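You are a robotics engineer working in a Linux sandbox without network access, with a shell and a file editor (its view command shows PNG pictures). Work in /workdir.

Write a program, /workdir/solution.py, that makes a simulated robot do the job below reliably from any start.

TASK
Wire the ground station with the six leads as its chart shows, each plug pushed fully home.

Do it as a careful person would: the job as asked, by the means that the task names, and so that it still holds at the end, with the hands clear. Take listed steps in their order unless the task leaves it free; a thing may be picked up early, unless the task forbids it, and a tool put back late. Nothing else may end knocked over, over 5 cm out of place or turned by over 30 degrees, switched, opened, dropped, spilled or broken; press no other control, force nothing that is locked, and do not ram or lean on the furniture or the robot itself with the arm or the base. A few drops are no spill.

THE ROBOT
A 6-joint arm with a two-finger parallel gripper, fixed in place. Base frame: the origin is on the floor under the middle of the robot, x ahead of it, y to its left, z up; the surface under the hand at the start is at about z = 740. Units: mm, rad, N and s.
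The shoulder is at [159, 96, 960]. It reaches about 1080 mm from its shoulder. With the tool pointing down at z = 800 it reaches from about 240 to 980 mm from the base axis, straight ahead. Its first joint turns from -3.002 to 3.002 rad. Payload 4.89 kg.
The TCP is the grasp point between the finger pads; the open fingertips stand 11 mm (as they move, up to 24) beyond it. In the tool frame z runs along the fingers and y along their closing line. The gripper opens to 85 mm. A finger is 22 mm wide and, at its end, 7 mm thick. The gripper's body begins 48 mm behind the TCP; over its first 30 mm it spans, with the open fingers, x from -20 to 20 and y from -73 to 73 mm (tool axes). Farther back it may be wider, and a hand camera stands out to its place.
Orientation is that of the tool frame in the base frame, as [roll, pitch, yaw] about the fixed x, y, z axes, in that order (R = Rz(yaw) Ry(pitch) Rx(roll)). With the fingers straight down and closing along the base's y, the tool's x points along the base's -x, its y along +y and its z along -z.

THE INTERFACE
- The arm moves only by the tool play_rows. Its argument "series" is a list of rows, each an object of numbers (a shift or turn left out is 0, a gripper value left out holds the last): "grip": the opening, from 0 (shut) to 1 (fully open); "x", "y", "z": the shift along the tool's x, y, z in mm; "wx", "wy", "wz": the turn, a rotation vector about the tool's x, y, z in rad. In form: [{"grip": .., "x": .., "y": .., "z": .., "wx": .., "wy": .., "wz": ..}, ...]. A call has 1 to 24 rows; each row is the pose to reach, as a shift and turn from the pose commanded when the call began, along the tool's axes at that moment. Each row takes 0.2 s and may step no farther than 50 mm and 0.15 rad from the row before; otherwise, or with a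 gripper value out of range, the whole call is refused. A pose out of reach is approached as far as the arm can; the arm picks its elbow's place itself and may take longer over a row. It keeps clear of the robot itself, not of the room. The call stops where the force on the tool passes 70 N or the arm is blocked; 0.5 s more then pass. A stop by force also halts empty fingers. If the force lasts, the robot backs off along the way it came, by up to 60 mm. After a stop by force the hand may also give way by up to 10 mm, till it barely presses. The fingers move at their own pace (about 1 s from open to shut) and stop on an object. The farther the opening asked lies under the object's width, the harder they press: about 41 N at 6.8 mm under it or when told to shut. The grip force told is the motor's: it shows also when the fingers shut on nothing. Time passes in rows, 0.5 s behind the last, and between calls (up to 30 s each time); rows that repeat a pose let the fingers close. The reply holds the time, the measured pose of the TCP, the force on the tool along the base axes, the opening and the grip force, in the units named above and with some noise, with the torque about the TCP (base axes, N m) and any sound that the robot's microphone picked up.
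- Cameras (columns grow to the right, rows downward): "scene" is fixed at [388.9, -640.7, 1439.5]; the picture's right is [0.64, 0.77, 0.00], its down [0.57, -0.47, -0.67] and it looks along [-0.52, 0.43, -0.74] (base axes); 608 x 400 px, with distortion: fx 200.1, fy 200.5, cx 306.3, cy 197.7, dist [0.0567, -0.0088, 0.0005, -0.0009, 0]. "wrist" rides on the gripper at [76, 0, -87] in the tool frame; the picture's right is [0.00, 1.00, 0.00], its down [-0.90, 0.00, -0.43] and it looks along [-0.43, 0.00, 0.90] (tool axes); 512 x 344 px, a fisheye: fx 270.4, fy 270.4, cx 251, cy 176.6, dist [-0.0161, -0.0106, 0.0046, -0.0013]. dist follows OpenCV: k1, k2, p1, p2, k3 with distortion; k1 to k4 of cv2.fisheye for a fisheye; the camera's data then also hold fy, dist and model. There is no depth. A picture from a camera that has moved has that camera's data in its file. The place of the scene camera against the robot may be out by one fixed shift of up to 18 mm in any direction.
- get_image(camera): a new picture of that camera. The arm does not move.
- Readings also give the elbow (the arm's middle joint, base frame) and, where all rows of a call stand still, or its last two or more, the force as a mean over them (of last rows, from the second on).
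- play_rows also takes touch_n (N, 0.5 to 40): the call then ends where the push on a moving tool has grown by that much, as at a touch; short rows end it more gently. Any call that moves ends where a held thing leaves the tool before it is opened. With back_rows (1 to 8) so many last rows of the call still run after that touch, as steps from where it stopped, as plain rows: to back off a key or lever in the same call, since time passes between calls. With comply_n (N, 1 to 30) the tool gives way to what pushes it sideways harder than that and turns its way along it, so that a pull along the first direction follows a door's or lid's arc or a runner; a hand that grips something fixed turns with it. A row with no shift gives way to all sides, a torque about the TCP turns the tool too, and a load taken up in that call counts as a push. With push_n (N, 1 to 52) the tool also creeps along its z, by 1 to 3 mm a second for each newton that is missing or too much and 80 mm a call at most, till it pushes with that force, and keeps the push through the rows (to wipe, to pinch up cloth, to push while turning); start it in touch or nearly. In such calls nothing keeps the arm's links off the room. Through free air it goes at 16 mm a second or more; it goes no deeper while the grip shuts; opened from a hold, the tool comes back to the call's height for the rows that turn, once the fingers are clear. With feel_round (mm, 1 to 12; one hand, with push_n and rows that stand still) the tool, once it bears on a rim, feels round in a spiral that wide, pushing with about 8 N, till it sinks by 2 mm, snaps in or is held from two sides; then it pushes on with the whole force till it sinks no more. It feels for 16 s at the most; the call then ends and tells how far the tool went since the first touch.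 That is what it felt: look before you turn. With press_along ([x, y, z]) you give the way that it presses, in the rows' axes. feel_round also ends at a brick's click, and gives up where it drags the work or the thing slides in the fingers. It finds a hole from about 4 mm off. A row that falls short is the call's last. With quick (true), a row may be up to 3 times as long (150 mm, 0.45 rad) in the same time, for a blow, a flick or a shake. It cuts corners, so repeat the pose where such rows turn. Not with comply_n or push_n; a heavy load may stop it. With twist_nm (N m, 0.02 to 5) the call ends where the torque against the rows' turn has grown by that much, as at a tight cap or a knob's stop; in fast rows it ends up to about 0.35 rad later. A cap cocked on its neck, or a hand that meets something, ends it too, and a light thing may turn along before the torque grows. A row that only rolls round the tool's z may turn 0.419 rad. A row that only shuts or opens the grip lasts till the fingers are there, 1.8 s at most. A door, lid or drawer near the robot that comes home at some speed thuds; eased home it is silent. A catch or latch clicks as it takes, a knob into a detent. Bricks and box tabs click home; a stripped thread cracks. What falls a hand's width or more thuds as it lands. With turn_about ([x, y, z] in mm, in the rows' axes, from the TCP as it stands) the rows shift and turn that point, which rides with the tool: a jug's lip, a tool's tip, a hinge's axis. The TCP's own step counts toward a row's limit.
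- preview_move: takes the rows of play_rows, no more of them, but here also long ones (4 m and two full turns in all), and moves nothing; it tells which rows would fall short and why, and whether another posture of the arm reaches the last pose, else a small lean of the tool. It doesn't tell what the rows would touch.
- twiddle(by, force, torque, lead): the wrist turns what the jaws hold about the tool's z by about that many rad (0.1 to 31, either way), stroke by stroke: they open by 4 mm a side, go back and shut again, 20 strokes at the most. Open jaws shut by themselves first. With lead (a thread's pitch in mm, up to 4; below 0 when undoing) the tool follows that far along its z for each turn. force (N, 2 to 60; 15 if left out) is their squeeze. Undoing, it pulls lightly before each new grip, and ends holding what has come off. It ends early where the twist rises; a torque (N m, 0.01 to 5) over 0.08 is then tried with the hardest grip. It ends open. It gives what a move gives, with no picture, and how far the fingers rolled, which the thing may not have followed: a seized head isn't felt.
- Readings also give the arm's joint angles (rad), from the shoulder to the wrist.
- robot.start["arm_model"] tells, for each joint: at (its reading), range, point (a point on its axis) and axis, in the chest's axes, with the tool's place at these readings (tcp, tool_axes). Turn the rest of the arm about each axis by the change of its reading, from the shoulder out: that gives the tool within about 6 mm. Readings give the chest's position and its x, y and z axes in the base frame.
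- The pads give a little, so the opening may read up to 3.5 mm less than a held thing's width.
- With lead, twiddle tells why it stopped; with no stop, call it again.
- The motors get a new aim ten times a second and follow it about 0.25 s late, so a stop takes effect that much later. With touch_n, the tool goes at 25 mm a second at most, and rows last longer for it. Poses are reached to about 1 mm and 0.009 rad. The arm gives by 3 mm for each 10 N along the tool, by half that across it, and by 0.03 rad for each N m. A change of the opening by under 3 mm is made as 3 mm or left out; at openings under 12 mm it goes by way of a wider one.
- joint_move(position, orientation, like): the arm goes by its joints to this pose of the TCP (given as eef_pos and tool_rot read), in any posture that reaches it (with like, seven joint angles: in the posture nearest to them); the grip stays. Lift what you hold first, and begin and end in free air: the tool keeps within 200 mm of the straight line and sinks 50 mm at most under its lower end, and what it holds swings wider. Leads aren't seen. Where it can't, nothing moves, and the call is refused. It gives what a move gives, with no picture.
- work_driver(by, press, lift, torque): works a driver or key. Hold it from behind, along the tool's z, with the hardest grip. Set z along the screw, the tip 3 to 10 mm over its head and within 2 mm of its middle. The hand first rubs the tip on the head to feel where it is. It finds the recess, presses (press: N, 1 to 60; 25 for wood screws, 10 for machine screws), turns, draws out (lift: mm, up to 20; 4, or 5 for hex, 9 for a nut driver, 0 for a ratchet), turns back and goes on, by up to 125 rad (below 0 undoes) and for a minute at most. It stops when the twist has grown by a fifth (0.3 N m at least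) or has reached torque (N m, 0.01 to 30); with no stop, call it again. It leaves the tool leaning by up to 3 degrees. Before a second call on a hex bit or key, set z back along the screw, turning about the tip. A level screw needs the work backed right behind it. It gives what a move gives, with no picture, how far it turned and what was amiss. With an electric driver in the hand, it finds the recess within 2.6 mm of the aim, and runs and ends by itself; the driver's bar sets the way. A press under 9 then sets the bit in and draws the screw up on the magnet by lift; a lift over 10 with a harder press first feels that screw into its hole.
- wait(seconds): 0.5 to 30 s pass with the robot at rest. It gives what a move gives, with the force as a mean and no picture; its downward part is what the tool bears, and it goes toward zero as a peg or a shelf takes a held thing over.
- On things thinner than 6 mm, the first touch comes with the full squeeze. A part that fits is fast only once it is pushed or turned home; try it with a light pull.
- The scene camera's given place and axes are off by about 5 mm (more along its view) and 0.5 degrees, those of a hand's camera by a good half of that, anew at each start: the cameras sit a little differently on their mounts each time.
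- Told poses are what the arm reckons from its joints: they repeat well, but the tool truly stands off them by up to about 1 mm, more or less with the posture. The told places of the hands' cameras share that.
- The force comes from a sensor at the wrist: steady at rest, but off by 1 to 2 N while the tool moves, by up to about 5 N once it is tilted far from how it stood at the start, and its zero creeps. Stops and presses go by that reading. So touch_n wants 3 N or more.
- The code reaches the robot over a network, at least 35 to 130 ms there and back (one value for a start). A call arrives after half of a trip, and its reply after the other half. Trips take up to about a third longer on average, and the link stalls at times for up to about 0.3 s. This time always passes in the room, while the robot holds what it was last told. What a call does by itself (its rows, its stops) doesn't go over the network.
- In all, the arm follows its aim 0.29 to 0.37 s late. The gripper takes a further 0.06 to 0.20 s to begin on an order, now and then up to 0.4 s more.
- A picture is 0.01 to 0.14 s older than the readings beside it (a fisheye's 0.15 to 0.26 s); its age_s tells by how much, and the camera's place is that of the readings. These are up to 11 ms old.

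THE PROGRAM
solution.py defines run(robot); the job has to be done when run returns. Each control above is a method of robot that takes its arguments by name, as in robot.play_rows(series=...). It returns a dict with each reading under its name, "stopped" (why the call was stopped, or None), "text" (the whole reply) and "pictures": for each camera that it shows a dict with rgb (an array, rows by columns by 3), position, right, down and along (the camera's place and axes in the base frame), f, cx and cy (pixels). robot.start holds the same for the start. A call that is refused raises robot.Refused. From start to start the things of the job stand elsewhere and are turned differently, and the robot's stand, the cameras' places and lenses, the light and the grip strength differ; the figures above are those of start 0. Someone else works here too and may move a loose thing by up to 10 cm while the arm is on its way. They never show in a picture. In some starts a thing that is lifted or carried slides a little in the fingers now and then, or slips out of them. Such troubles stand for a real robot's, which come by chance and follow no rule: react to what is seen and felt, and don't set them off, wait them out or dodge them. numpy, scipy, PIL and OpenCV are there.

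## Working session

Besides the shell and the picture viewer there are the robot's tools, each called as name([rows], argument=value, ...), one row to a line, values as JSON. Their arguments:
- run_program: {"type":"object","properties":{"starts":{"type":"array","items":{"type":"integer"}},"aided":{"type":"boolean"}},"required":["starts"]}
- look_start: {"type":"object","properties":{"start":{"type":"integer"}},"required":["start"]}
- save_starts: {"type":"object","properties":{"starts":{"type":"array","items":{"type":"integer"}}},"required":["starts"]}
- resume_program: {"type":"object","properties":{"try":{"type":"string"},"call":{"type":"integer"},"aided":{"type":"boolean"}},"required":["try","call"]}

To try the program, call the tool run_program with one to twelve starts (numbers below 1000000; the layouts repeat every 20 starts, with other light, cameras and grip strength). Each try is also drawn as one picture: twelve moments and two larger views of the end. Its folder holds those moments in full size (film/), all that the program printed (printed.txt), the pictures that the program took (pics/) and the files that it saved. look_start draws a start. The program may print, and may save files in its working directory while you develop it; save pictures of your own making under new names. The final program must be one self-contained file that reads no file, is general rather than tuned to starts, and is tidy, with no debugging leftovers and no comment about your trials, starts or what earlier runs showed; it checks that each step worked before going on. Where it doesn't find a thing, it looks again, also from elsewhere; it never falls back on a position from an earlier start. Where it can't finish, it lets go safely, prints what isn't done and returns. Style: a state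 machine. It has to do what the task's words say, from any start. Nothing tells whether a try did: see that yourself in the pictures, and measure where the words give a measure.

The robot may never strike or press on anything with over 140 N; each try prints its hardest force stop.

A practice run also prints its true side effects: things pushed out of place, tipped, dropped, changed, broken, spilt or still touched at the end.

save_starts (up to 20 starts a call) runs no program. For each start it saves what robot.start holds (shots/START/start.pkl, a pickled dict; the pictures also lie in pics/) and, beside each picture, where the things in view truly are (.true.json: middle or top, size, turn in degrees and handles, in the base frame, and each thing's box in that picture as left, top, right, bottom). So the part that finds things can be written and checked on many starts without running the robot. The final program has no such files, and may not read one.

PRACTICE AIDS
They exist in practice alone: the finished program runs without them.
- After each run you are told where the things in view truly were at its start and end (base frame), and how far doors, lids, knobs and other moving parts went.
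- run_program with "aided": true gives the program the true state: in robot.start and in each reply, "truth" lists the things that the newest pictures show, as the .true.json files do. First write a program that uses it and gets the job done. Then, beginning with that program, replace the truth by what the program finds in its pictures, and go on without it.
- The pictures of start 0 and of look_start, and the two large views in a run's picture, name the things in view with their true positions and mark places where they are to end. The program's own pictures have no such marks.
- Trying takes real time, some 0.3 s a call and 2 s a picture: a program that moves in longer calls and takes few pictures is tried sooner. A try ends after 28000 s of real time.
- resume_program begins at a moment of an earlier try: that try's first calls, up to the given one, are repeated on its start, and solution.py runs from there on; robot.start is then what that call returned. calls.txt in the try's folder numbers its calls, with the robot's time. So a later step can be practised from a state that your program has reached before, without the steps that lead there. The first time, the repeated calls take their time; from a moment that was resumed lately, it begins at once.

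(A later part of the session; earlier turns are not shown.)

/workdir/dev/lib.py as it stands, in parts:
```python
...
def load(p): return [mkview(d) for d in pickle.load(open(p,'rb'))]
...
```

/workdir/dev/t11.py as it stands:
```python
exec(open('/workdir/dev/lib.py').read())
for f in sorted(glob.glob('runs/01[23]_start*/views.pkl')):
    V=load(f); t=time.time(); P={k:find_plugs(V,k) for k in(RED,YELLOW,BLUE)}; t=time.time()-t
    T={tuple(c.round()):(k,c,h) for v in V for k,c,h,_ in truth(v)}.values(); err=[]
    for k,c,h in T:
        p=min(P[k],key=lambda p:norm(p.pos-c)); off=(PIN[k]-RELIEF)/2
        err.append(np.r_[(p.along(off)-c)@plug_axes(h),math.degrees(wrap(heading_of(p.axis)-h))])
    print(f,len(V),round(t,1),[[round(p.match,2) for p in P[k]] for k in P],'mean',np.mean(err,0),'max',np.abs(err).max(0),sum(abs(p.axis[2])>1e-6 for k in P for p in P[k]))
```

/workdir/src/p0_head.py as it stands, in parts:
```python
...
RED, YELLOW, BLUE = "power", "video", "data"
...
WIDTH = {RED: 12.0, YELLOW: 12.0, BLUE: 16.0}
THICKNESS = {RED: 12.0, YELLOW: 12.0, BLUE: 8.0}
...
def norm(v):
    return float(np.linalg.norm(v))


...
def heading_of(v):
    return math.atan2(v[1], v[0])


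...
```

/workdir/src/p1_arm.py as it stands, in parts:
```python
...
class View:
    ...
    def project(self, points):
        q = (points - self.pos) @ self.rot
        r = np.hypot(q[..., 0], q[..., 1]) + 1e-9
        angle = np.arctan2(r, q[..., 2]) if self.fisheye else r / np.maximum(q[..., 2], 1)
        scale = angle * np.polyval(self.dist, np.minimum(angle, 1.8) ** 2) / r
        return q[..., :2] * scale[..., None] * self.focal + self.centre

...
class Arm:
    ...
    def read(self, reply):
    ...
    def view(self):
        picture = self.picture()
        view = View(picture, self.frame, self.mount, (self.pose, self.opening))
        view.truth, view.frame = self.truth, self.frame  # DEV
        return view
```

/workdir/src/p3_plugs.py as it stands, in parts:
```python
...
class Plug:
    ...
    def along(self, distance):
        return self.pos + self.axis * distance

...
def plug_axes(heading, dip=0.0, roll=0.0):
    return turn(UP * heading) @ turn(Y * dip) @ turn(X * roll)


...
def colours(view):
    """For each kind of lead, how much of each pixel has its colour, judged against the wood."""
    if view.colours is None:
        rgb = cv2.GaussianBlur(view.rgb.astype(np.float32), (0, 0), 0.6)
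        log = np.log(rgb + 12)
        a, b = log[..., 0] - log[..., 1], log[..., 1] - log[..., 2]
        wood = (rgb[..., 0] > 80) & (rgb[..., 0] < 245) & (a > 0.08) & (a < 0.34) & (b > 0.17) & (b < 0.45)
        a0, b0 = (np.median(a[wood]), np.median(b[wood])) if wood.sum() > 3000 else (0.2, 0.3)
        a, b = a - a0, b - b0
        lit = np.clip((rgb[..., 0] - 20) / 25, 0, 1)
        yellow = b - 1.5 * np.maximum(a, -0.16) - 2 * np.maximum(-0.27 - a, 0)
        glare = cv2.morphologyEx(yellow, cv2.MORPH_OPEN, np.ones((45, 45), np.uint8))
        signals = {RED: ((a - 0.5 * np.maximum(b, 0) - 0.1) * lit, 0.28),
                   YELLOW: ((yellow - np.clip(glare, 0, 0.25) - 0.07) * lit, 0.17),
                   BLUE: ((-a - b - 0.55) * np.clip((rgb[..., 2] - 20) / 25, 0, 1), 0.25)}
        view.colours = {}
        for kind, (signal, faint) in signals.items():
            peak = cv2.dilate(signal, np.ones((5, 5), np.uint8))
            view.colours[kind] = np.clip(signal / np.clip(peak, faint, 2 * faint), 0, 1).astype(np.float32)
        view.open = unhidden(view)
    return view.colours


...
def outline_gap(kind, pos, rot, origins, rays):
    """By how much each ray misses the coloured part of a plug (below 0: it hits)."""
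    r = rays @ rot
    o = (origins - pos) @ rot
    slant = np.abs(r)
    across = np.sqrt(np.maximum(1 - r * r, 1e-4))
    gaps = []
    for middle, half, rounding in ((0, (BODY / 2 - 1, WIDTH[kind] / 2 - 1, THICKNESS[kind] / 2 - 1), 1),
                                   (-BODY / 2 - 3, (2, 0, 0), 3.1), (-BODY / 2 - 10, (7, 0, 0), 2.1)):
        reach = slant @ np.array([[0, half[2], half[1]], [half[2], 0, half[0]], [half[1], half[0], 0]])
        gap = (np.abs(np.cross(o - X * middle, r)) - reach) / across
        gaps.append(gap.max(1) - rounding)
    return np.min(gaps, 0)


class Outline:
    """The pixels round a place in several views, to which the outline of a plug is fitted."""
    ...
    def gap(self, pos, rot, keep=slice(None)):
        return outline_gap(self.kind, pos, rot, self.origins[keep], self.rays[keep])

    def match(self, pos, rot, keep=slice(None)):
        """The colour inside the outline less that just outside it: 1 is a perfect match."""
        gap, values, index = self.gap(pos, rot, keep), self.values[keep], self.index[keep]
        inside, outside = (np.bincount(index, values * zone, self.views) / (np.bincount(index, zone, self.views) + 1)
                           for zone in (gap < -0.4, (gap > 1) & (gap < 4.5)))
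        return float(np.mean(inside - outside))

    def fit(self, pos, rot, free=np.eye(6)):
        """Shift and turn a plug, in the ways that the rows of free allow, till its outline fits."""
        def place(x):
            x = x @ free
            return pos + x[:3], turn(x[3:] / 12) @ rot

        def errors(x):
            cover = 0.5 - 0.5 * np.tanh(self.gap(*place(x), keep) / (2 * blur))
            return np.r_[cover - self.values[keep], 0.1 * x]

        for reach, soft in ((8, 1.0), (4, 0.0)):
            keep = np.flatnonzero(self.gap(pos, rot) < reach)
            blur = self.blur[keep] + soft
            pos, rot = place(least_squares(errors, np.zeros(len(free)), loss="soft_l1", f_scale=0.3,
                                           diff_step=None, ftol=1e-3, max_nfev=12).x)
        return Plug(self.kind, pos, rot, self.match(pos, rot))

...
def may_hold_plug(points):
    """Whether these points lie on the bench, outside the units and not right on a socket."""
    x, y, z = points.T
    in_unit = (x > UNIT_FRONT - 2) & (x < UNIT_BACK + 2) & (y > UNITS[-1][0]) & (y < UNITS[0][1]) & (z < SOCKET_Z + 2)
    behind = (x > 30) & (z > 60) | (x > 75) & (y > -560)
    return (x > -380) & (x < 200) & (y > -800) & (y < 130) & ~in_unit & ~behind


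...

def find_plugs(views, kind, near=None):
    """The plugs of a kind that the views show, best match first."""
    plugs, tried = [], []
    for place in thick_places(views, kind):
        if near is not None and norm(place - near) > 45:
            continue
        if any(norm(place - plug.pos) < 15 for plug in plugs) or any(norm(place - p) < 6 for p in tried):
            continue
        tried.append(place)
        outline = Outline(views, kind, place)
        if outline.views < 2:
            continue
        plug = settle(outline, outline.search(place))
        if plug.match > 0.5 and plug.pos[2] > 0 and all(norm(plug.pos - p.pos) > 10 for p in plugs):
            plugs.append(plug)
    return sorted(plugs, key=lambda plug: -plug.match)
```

View /workdir/view/a.png

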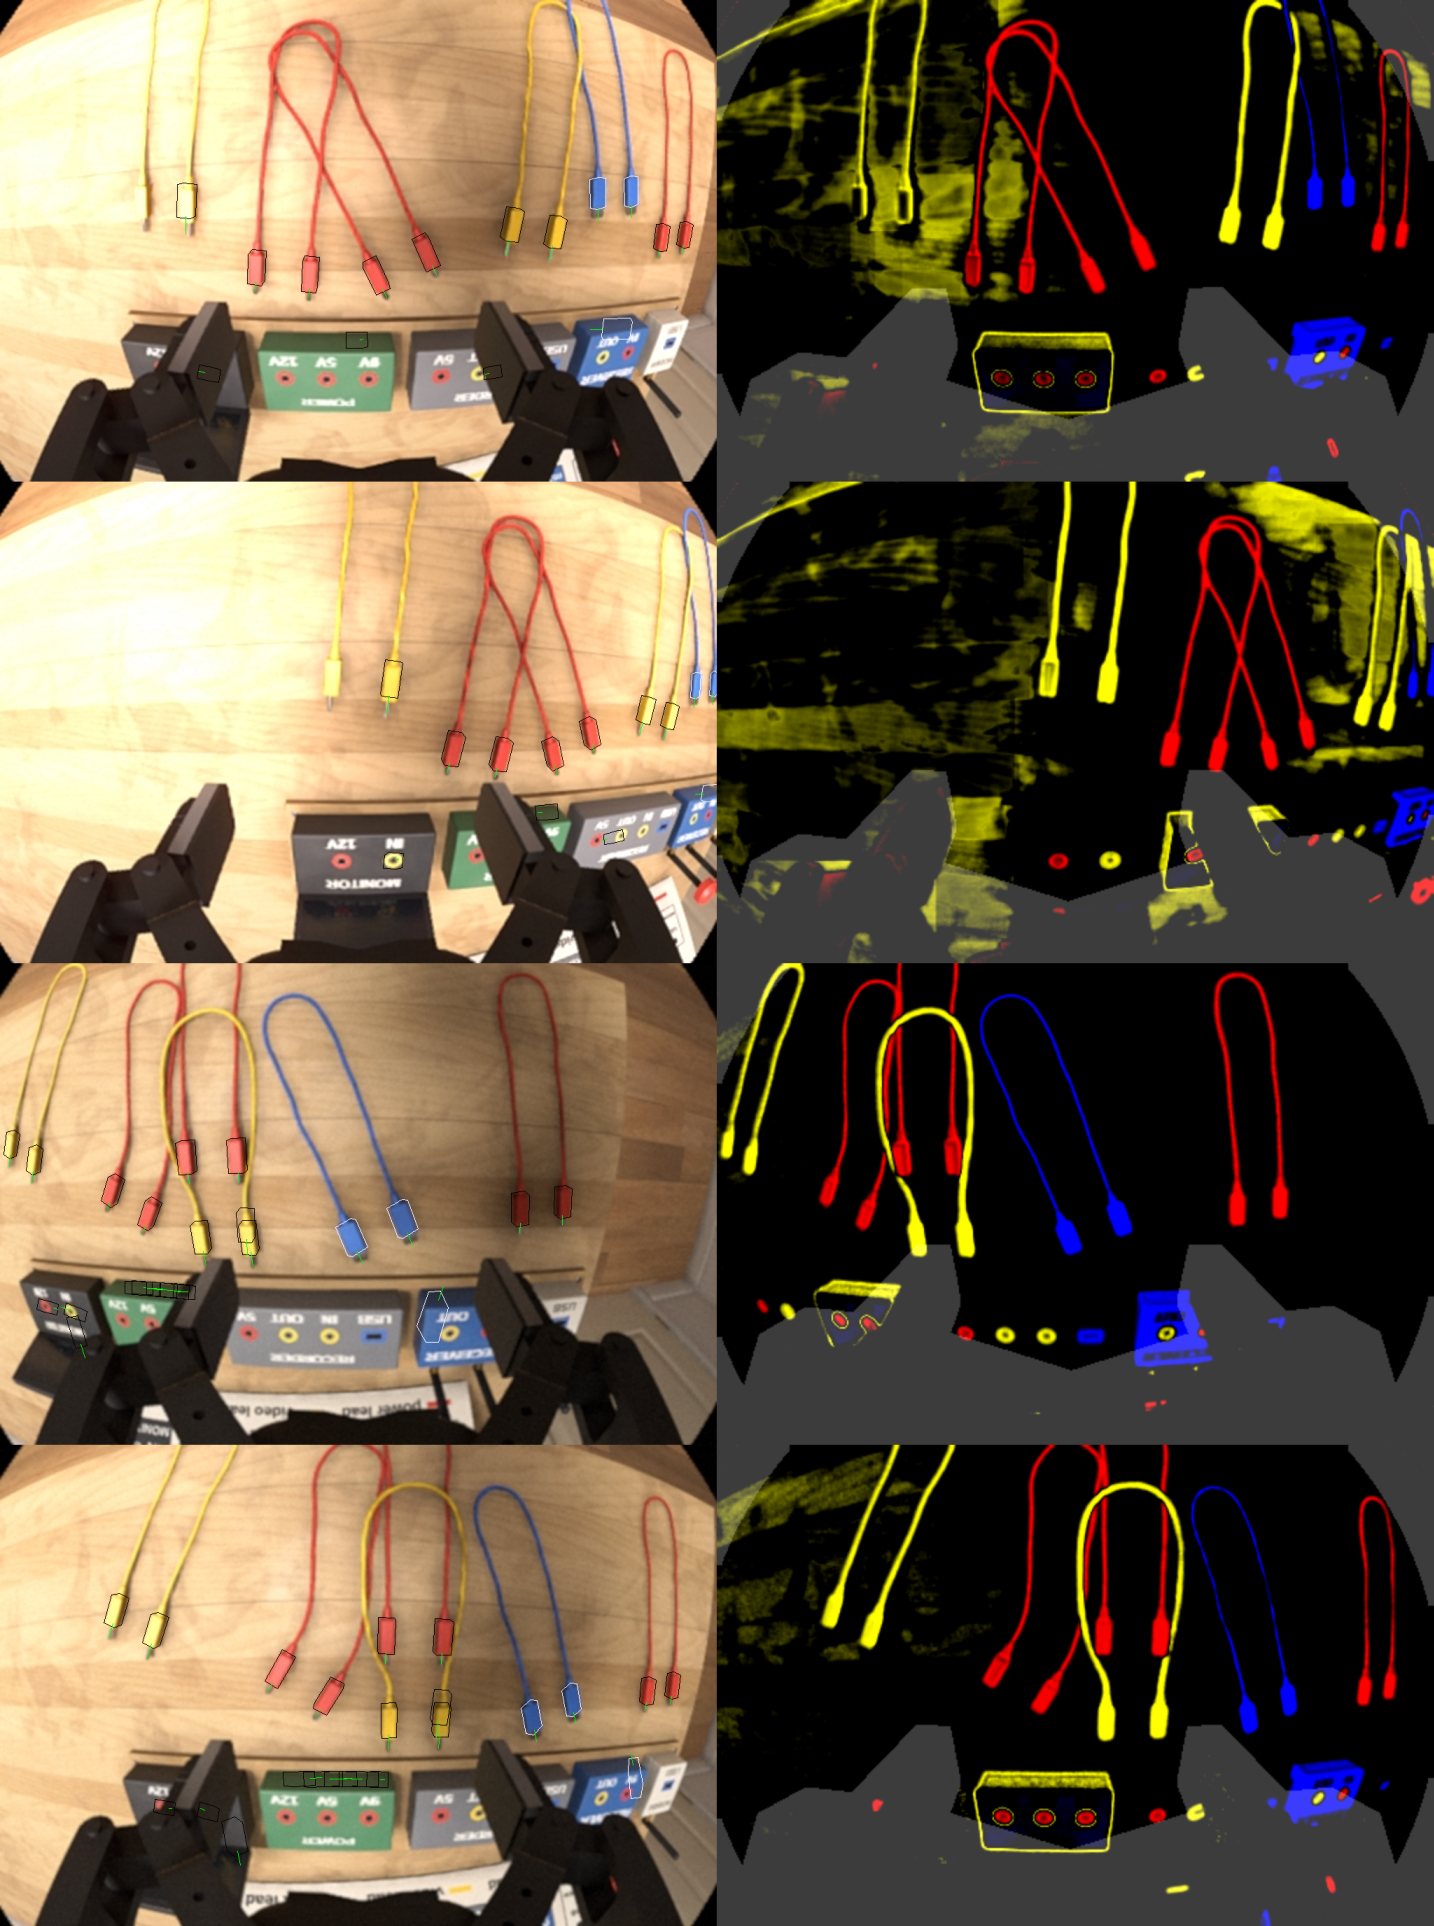

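```bash
cd /workdir; python3 - <<'E'
s=open('src/p3_plugs.py').read()
old=s[s.index("        lit = np.clip((rgb[..., 0] - 20)"):s.index("        view.colours = {}")]
new='''        lit = np.clip((rgb - 20) / 25, 0, 1)
        burnt = np.clip((rgb - 238) / 10, 0, 1)
        green = cv2.dilate(np.minimum(-0.22 - a, b + 0.25).clip(0) * (1 - burnt[..., 0]), np.ones((5, 5), np.uint8))
        yellow = b - 1.5 * np.maximum(a, -0.16 * (1 - burnt[..., 0])) - 3 * green
        yellow += burnt[..., 1] * np.clip((200 - rgb[..., 2]) / 150, 0, 0.25)
        signals = {RED: ((a - 0.5 * b.clip(0) - 0.1) * lit[..., 0], 0.25),
                   YELLOW: ((yellow - 0.07) * lit[..., 0], 0.19),
                   BLUE: ((-a - b - 0.5) * lit[..., 2], 0.25)}
'''
s=s.replace(old,new)
s=s.replace("np.clip(peak, faint, 2 * faint)","np.clip(peak, faint, 2.5 * faint)")
s=s.replace('''        return float(np.mean(inside - outside))
''','''        return float(np.mean(np.sort(inside - outside)[self.views > 2:]))
''')
s=s.replace('''        if plug.match > 0.5 and plug.pos[2] > 0 and all(norm(plug.pos - p.pos) > 10 for p in plugs):
            plugs.append(plug)
    return sorted(plugs, key=lambda plug: -plug.match)
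''','''        if plug.match > 0.55 and plug.pos[2] > 0 and may_hold_plug(np.array([plug.along(-10), plug.along(10)])).all():
            plugs.append(plug)
    plugs.sort(key=lambda plug: -plug.match)
    return [plug for i, plug in enumerate(plugs) if not any(overlap(plug, other) for other in plugs[:i])]
''')
s=s.replace('''def find_plugs(''','''def overlap(a, b):
    return np.all(np.abs((a.pos - b.pos) @ b.rot) < (BODY - 2, 8, 14))


def find_plugs(''')
s=s.replace("diff_step=None, ","")
open('src/p3_plugs.py','w').write(s)
E
python3 dev/t11.py; cat > dev/t13.py <<'E'
exec(open('/workdir/dev/lib.py').read())
np.set_printoptions(precision=2)
from scipy.optimize import minimize
for kind in (RED,YELLOW,BLUE):
  res=[]
  for s in (22,24,33,34):
    V=load(f'runs/013_start{s}/views.pkl')
    for p in find_plugs(V,kind)[:2]:
        o=Outline(V,kind,p.pos); keep=np.flatnonzero(o.gap(p.pos,p.rot)<4); W0,T0=WIDTH[kind],THICKNESS[kind]
        def e(x):
            global BODY
            BODY=26+x[4]; WIDTH[kind]=W0+x[5]; THICKNESS[kind]=T0+x[6]
            return 0.5-0.5*np.tanh(o.gap(p.pos+x[:3],plug_axes(heading_of(p.axis)+x[3]/12),keep)/(2*o.blur[keep]))-o.values[keep]
        x=least_squares(e,np.zeros(7),loss='soft_l1',f_scale=0.3).x; BODY=26.;WIDTH[kind]=W0;THICKNESS[kind]=T0
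        res.append([p.pos[2]+x[2],*x[4:]])
  print(kind,np.mean(res,0),np.std(res,0))
E
python3 dev/t13.py
```

```text
runs/012_start20/views.pkl 4 8.0 [[0.86, 0.85, 0.8, 0.78, 0.78, 0.72], [0.89, 0.89, 0.8, 0.77], [0.9, 0.85]] mean [-0.9 -0.6 -0.1 -0.2] max [1.5 2.  0.1 2.3] 1
runs/013_start22/views.pkl 4 5.1 [[0.87, 0.87, 0.85, 0.81, 0.8, 0.71], [0.89, 0.88, 0.87, 0.83], [0.89, 0.87]] mean [-1.2  1.  -0.9  0. ] max [1.8 1.9 0.9 1.7] 0
runs/013_start24/views.pkl 4 7.8 [[0.86, 0.85, 0.8, 0.8, 0.79, 0.78], [0.83, 0.81, 0.75, 0.7], [0.88, 0.86]] mean [-1.6 -0.4 -0.1 -0.5] max [2.4 1.  0.4 1.5] 2
runs/013_start26/views.pkl 4 8.2 [[0.88, 0.87, 0.77, 0.77, 0.76, 0.73], [0.89, 0.83], [0.93, 0.91]] mean [-3.6 57.3 -0.7  0.1] max [ 11.1 306.6   0.7   1.1] 2
runs/013_start30/views.pkl 4 7.7 [[0.86, 0.85, 0.8, 0.79, 0.77, 0.75], [0.86, 0.81, 0.73], [0.86, 0.86]] mean [-1.8  5.8  0.5 -0. ] max [ 2.9 45.   0.5  1.5] 0
runs/013_start31/views.pkl 4 7.6 [[0.87, 0.85, 0.83, 0.82, 0.8, 0.78], [0.86, 0.86, 0.83, 0.78], [0.91, 0.89]] mean [-1.1  0.  -0.1 -0.3] max [1.8 0.6 0.1 1.1] 1
runs/013_start33/views.pkl 4 7.5 [[0.86, 0.83, 0.83, 0.82, 0.82, 0.82], [0.89, 0.89, 0.84, 0.82], [0.87, 0.85]] mean [-2.6  0.4  0.2 -0.4] max [3.4 1.4 0.2 0.9] 0
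runs/013_start34/views.pkl 4 6.4 [[0.89, 0.87, 0.85, 0.84, 0.84, 0.83], [0.9, 0.9, 0.88, 0.86], [0.89, 0.88]] mean [ 0.1 -0.3 -0.1 -0.3] max [0.8 1.1 0.1 1.1] 0
power [ 5.95  0.94 -0.8  -2.69] [0.19 0.34 0.29 0.41]
video [ 6.78  2.44 -0.34 -2.62] [0.27 0.69 0.31 0.61]
data [ 4.88  0.5  -1.79 -2.42] [0.15 0.36 0.28 0.62]
```

```bash
cd /workdir; python3 - <<'E'
s=open('src/p3_plugs.py').read()
s=s.replace('''    for middle, half, rounding in ((0, (BODY / 2 - 1, WIDTH[kind] / 2 - 1, THICKNESS[kind] / 2 - 1), 1),
                                   (-BODY / 2 - 3, (2, 0, 0), 3.1), (-BODY / 2 - 10, (7, 0, 0), 2.1)):''','''    body = np.array([BODY, WIDTH[kind] - 0.6, THICKNESS[kind] - 0.6]) / 2
    for middle, half, rounding in ((0, body - 2, 2), (-BODY / 2 - 2, (2, 0, 0), 3.4), (-BODY / 2 - 10, (7, 0, 0), 2.2)):''')
open('src/p3_plugs.py','w').write(s)
E
cat > dev/t12.py <<'E'
exec(open('/workdir/dev/lib.py').read())
ims=[]
for s,ks in((26,(1,2,3)),(30,(1,2,3))):
    V=load(f'runs/013_start{s}/views.pkl'); row=[];row2=[]
    for k in ks:
        v=V[k]; c=colours(v); x,y=v.project(np.array([-130.,-500,5])).astype(int); x=max(x,60)
        row.append(v.rgb[y-50:y+50,x-60:x+60,::-1]); row2.append(cv2.cvtColor((c[YELLOW][y-50:y+50,x-60:x+60]*255).astype(np.uint8),cv2.COLOR_GRAY2BGR))
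    ims+=[np.hstack(row),np.hstack(row2)]
v=load(f'runs/013_start26/views.pkl')[2]; x,y=v.project(np.array([-141.6,-479.8,10])).astype(int); print(v.rgb[y,x-10:x+14:2].tolist())
v=load(f'runs/013_start30/views.pkl')[3]; x,y=v.project(np.array([-65,-545,6])).astype(int); print(v.rgb[y,x-14:x+14:2].tolist())
cv2.imwrite('view/a.png',cv2.resize(np.vstack(ims),None,fx=3,fy=3,interpolation=cv2.INTER_NEAREST))
E
python3 dev/t12.py
```

```text
[[255, 241, 187], [255, 239, 184], [253, 238, 182], [255, 253, 192], [255, 255, 214], [255, 255, 225], [255, 255, 222], [255, 255, 187], [193, 144, 52], [186, 131, 68], [224, 174, 128], [249, 201, 153]]
[[243, 209, 157], [241, 204, 151], [232, 196, 148], [230, 192, 139], [230, 199, 115], [255, 246, 136], [253, 252, 143], [255, 254, 144], [255, 254, 141], [202, 187, 87], [166, 135, 82], [188, 155, 115], [204, 169, 126], [199, 164, 118]]
```

View /workdir/view/a.png

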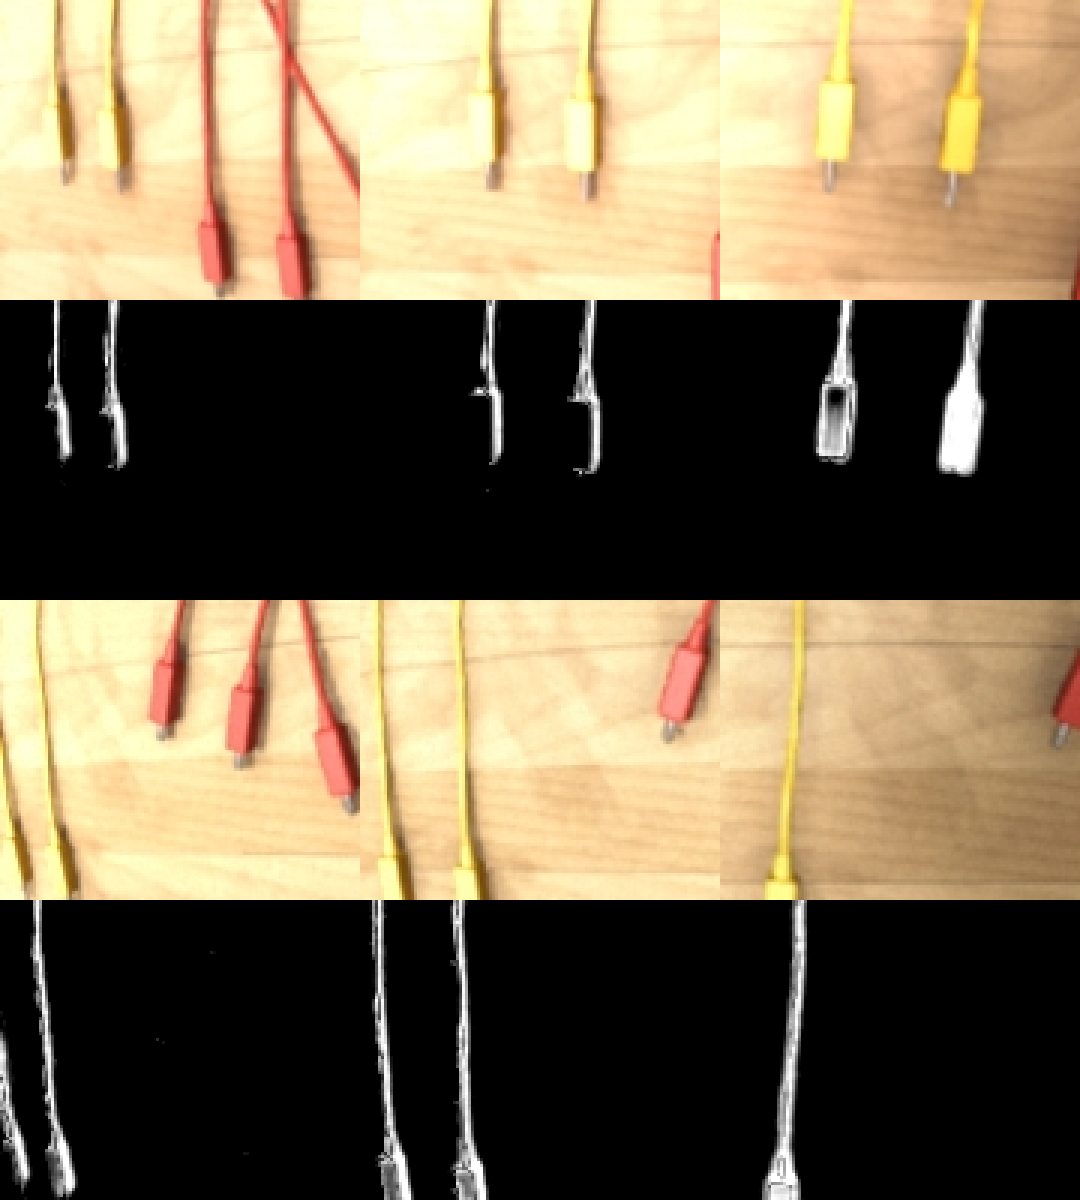

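```bash
cd /workdir; python3 - <<'E'
s=open('src/p3_plugs.py').read()
s=s.replace('''        yellow += burnt[..., 1] * np.clip((200 - rgb[..., 2]) / 150, 0, 0.25)
''','''        yellow = (yellow - 0.07) * (1 + burnt[..., 0])
        around = cv2.medianBlur(view.rgb, 41).astype(np.float32)
        shine = np.maximum((205 - rgb[..., 2]) / 30, (248 - around[..., 1]) / 12 * (around[..., 0] > 220) * (rgb[..., 2] < 240))
        yellow = np.maximum(yellow, 0.35 * np.clip((rgb[..., 1] - 244) / 7, 0, 1) * shine.clip(0, 1))
''')
s=s.replace("YELLOW: ((yellow - 0.07) * lit[..., 0], 0.19)","YELLOW: (yellow * lit[..., 0], 0.19)")
s=s.replace("2.5 * faint","2.2 * faint")
open('src/p3_plugs.py','w').write(s)
E
python3 dev/t11.py; python3 dev/t12.py >/dev/null
```

```text
runs/012_start20/views.pkl 4 7.3 [[0.91, 0.9, 0.88, 0.85, 0.85, 0.73, 0.56], [0.94, 0.92, 0.92, 0.92], [0.92, 0.91]] mean [-0.5 -0.6 -0.1 -0.2] max [1.1 2.  0.1 2. ] 1
runs/013_start22/views.pkl 4 5.7 [[0.93, 0.92, 0.92, 0.9, 0.86, 0.76], [0.93, 0.91, 0.89, 0.88], [0.93, 0.93]] mean [-0.9  0.9 -0.9 -0.2] max [1.7 1.7 0.9 1.5] 0
runs/013_start24/views.pkl 4 6.6 [[0.9, 0.89, 0.87, 0.86, 0.84, 0.83], [0.9, 0.89, 0.88, 0.76], [0.92, 0.91]] mean [-1.5 -0.4 -0.  -0.5] max [3.3 1.  0.  1. ] 0
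runs/013_start26/views.pkl 4 13.4 [[0.93, 0.91, 0.83, 0.83, 0.82, 0.79], [0.89, 0.88, 0.88, 0.7], [0.93, 0.92]] mean [-1.4  0.4 -0.3 -0.2] max [2.3 0.7 3.3 1.8] 1
runs/013_start30/views.pkl 4 8.6 [[0.91, 0.9, 0.87, 0.85, 0.82, 0.8], [0.94, 0.91, 0.86, 0.79], [0.92, 0.91]] mean [-1.4  1.4  0.5 -0. ] max [2.6 2.3 0.5 1.2] 0
runs/013_start31/views.pkl 4 8.4 [[0.9, 0.88, 0.88, 0.87, 0.86, 0.85], [0.92, 0.89, 0.89, 0.86], [0.94, 0.93]] mean [-0.9 -0.  -0.1 -0.3] max [1.5 0.7 0.1 0.7] 0
runs/013_start33/views.pkl 4 7.6 [[0.92, 0.89, 0.88, 0.88, 0.87, 0.87], [0.93, 0.9, 0.89, 0.86], [0.92, 0.92]] mean [-2.3  0.4  0.2 -0.4] max [3.1 1.4 0.2 1.3] 0
runs/013_start34/views.pkl 4 6.4 [[0.94, 0.92, 0.9, 0.89, 0.89, 0.88], [0.94, 0.93, 0.91, 0.9], [0.94, 0.94]] mean [ 0.4 -0.4 -0.1 -0.3] max [1.1 1.2 0.1 1. ] 0
```

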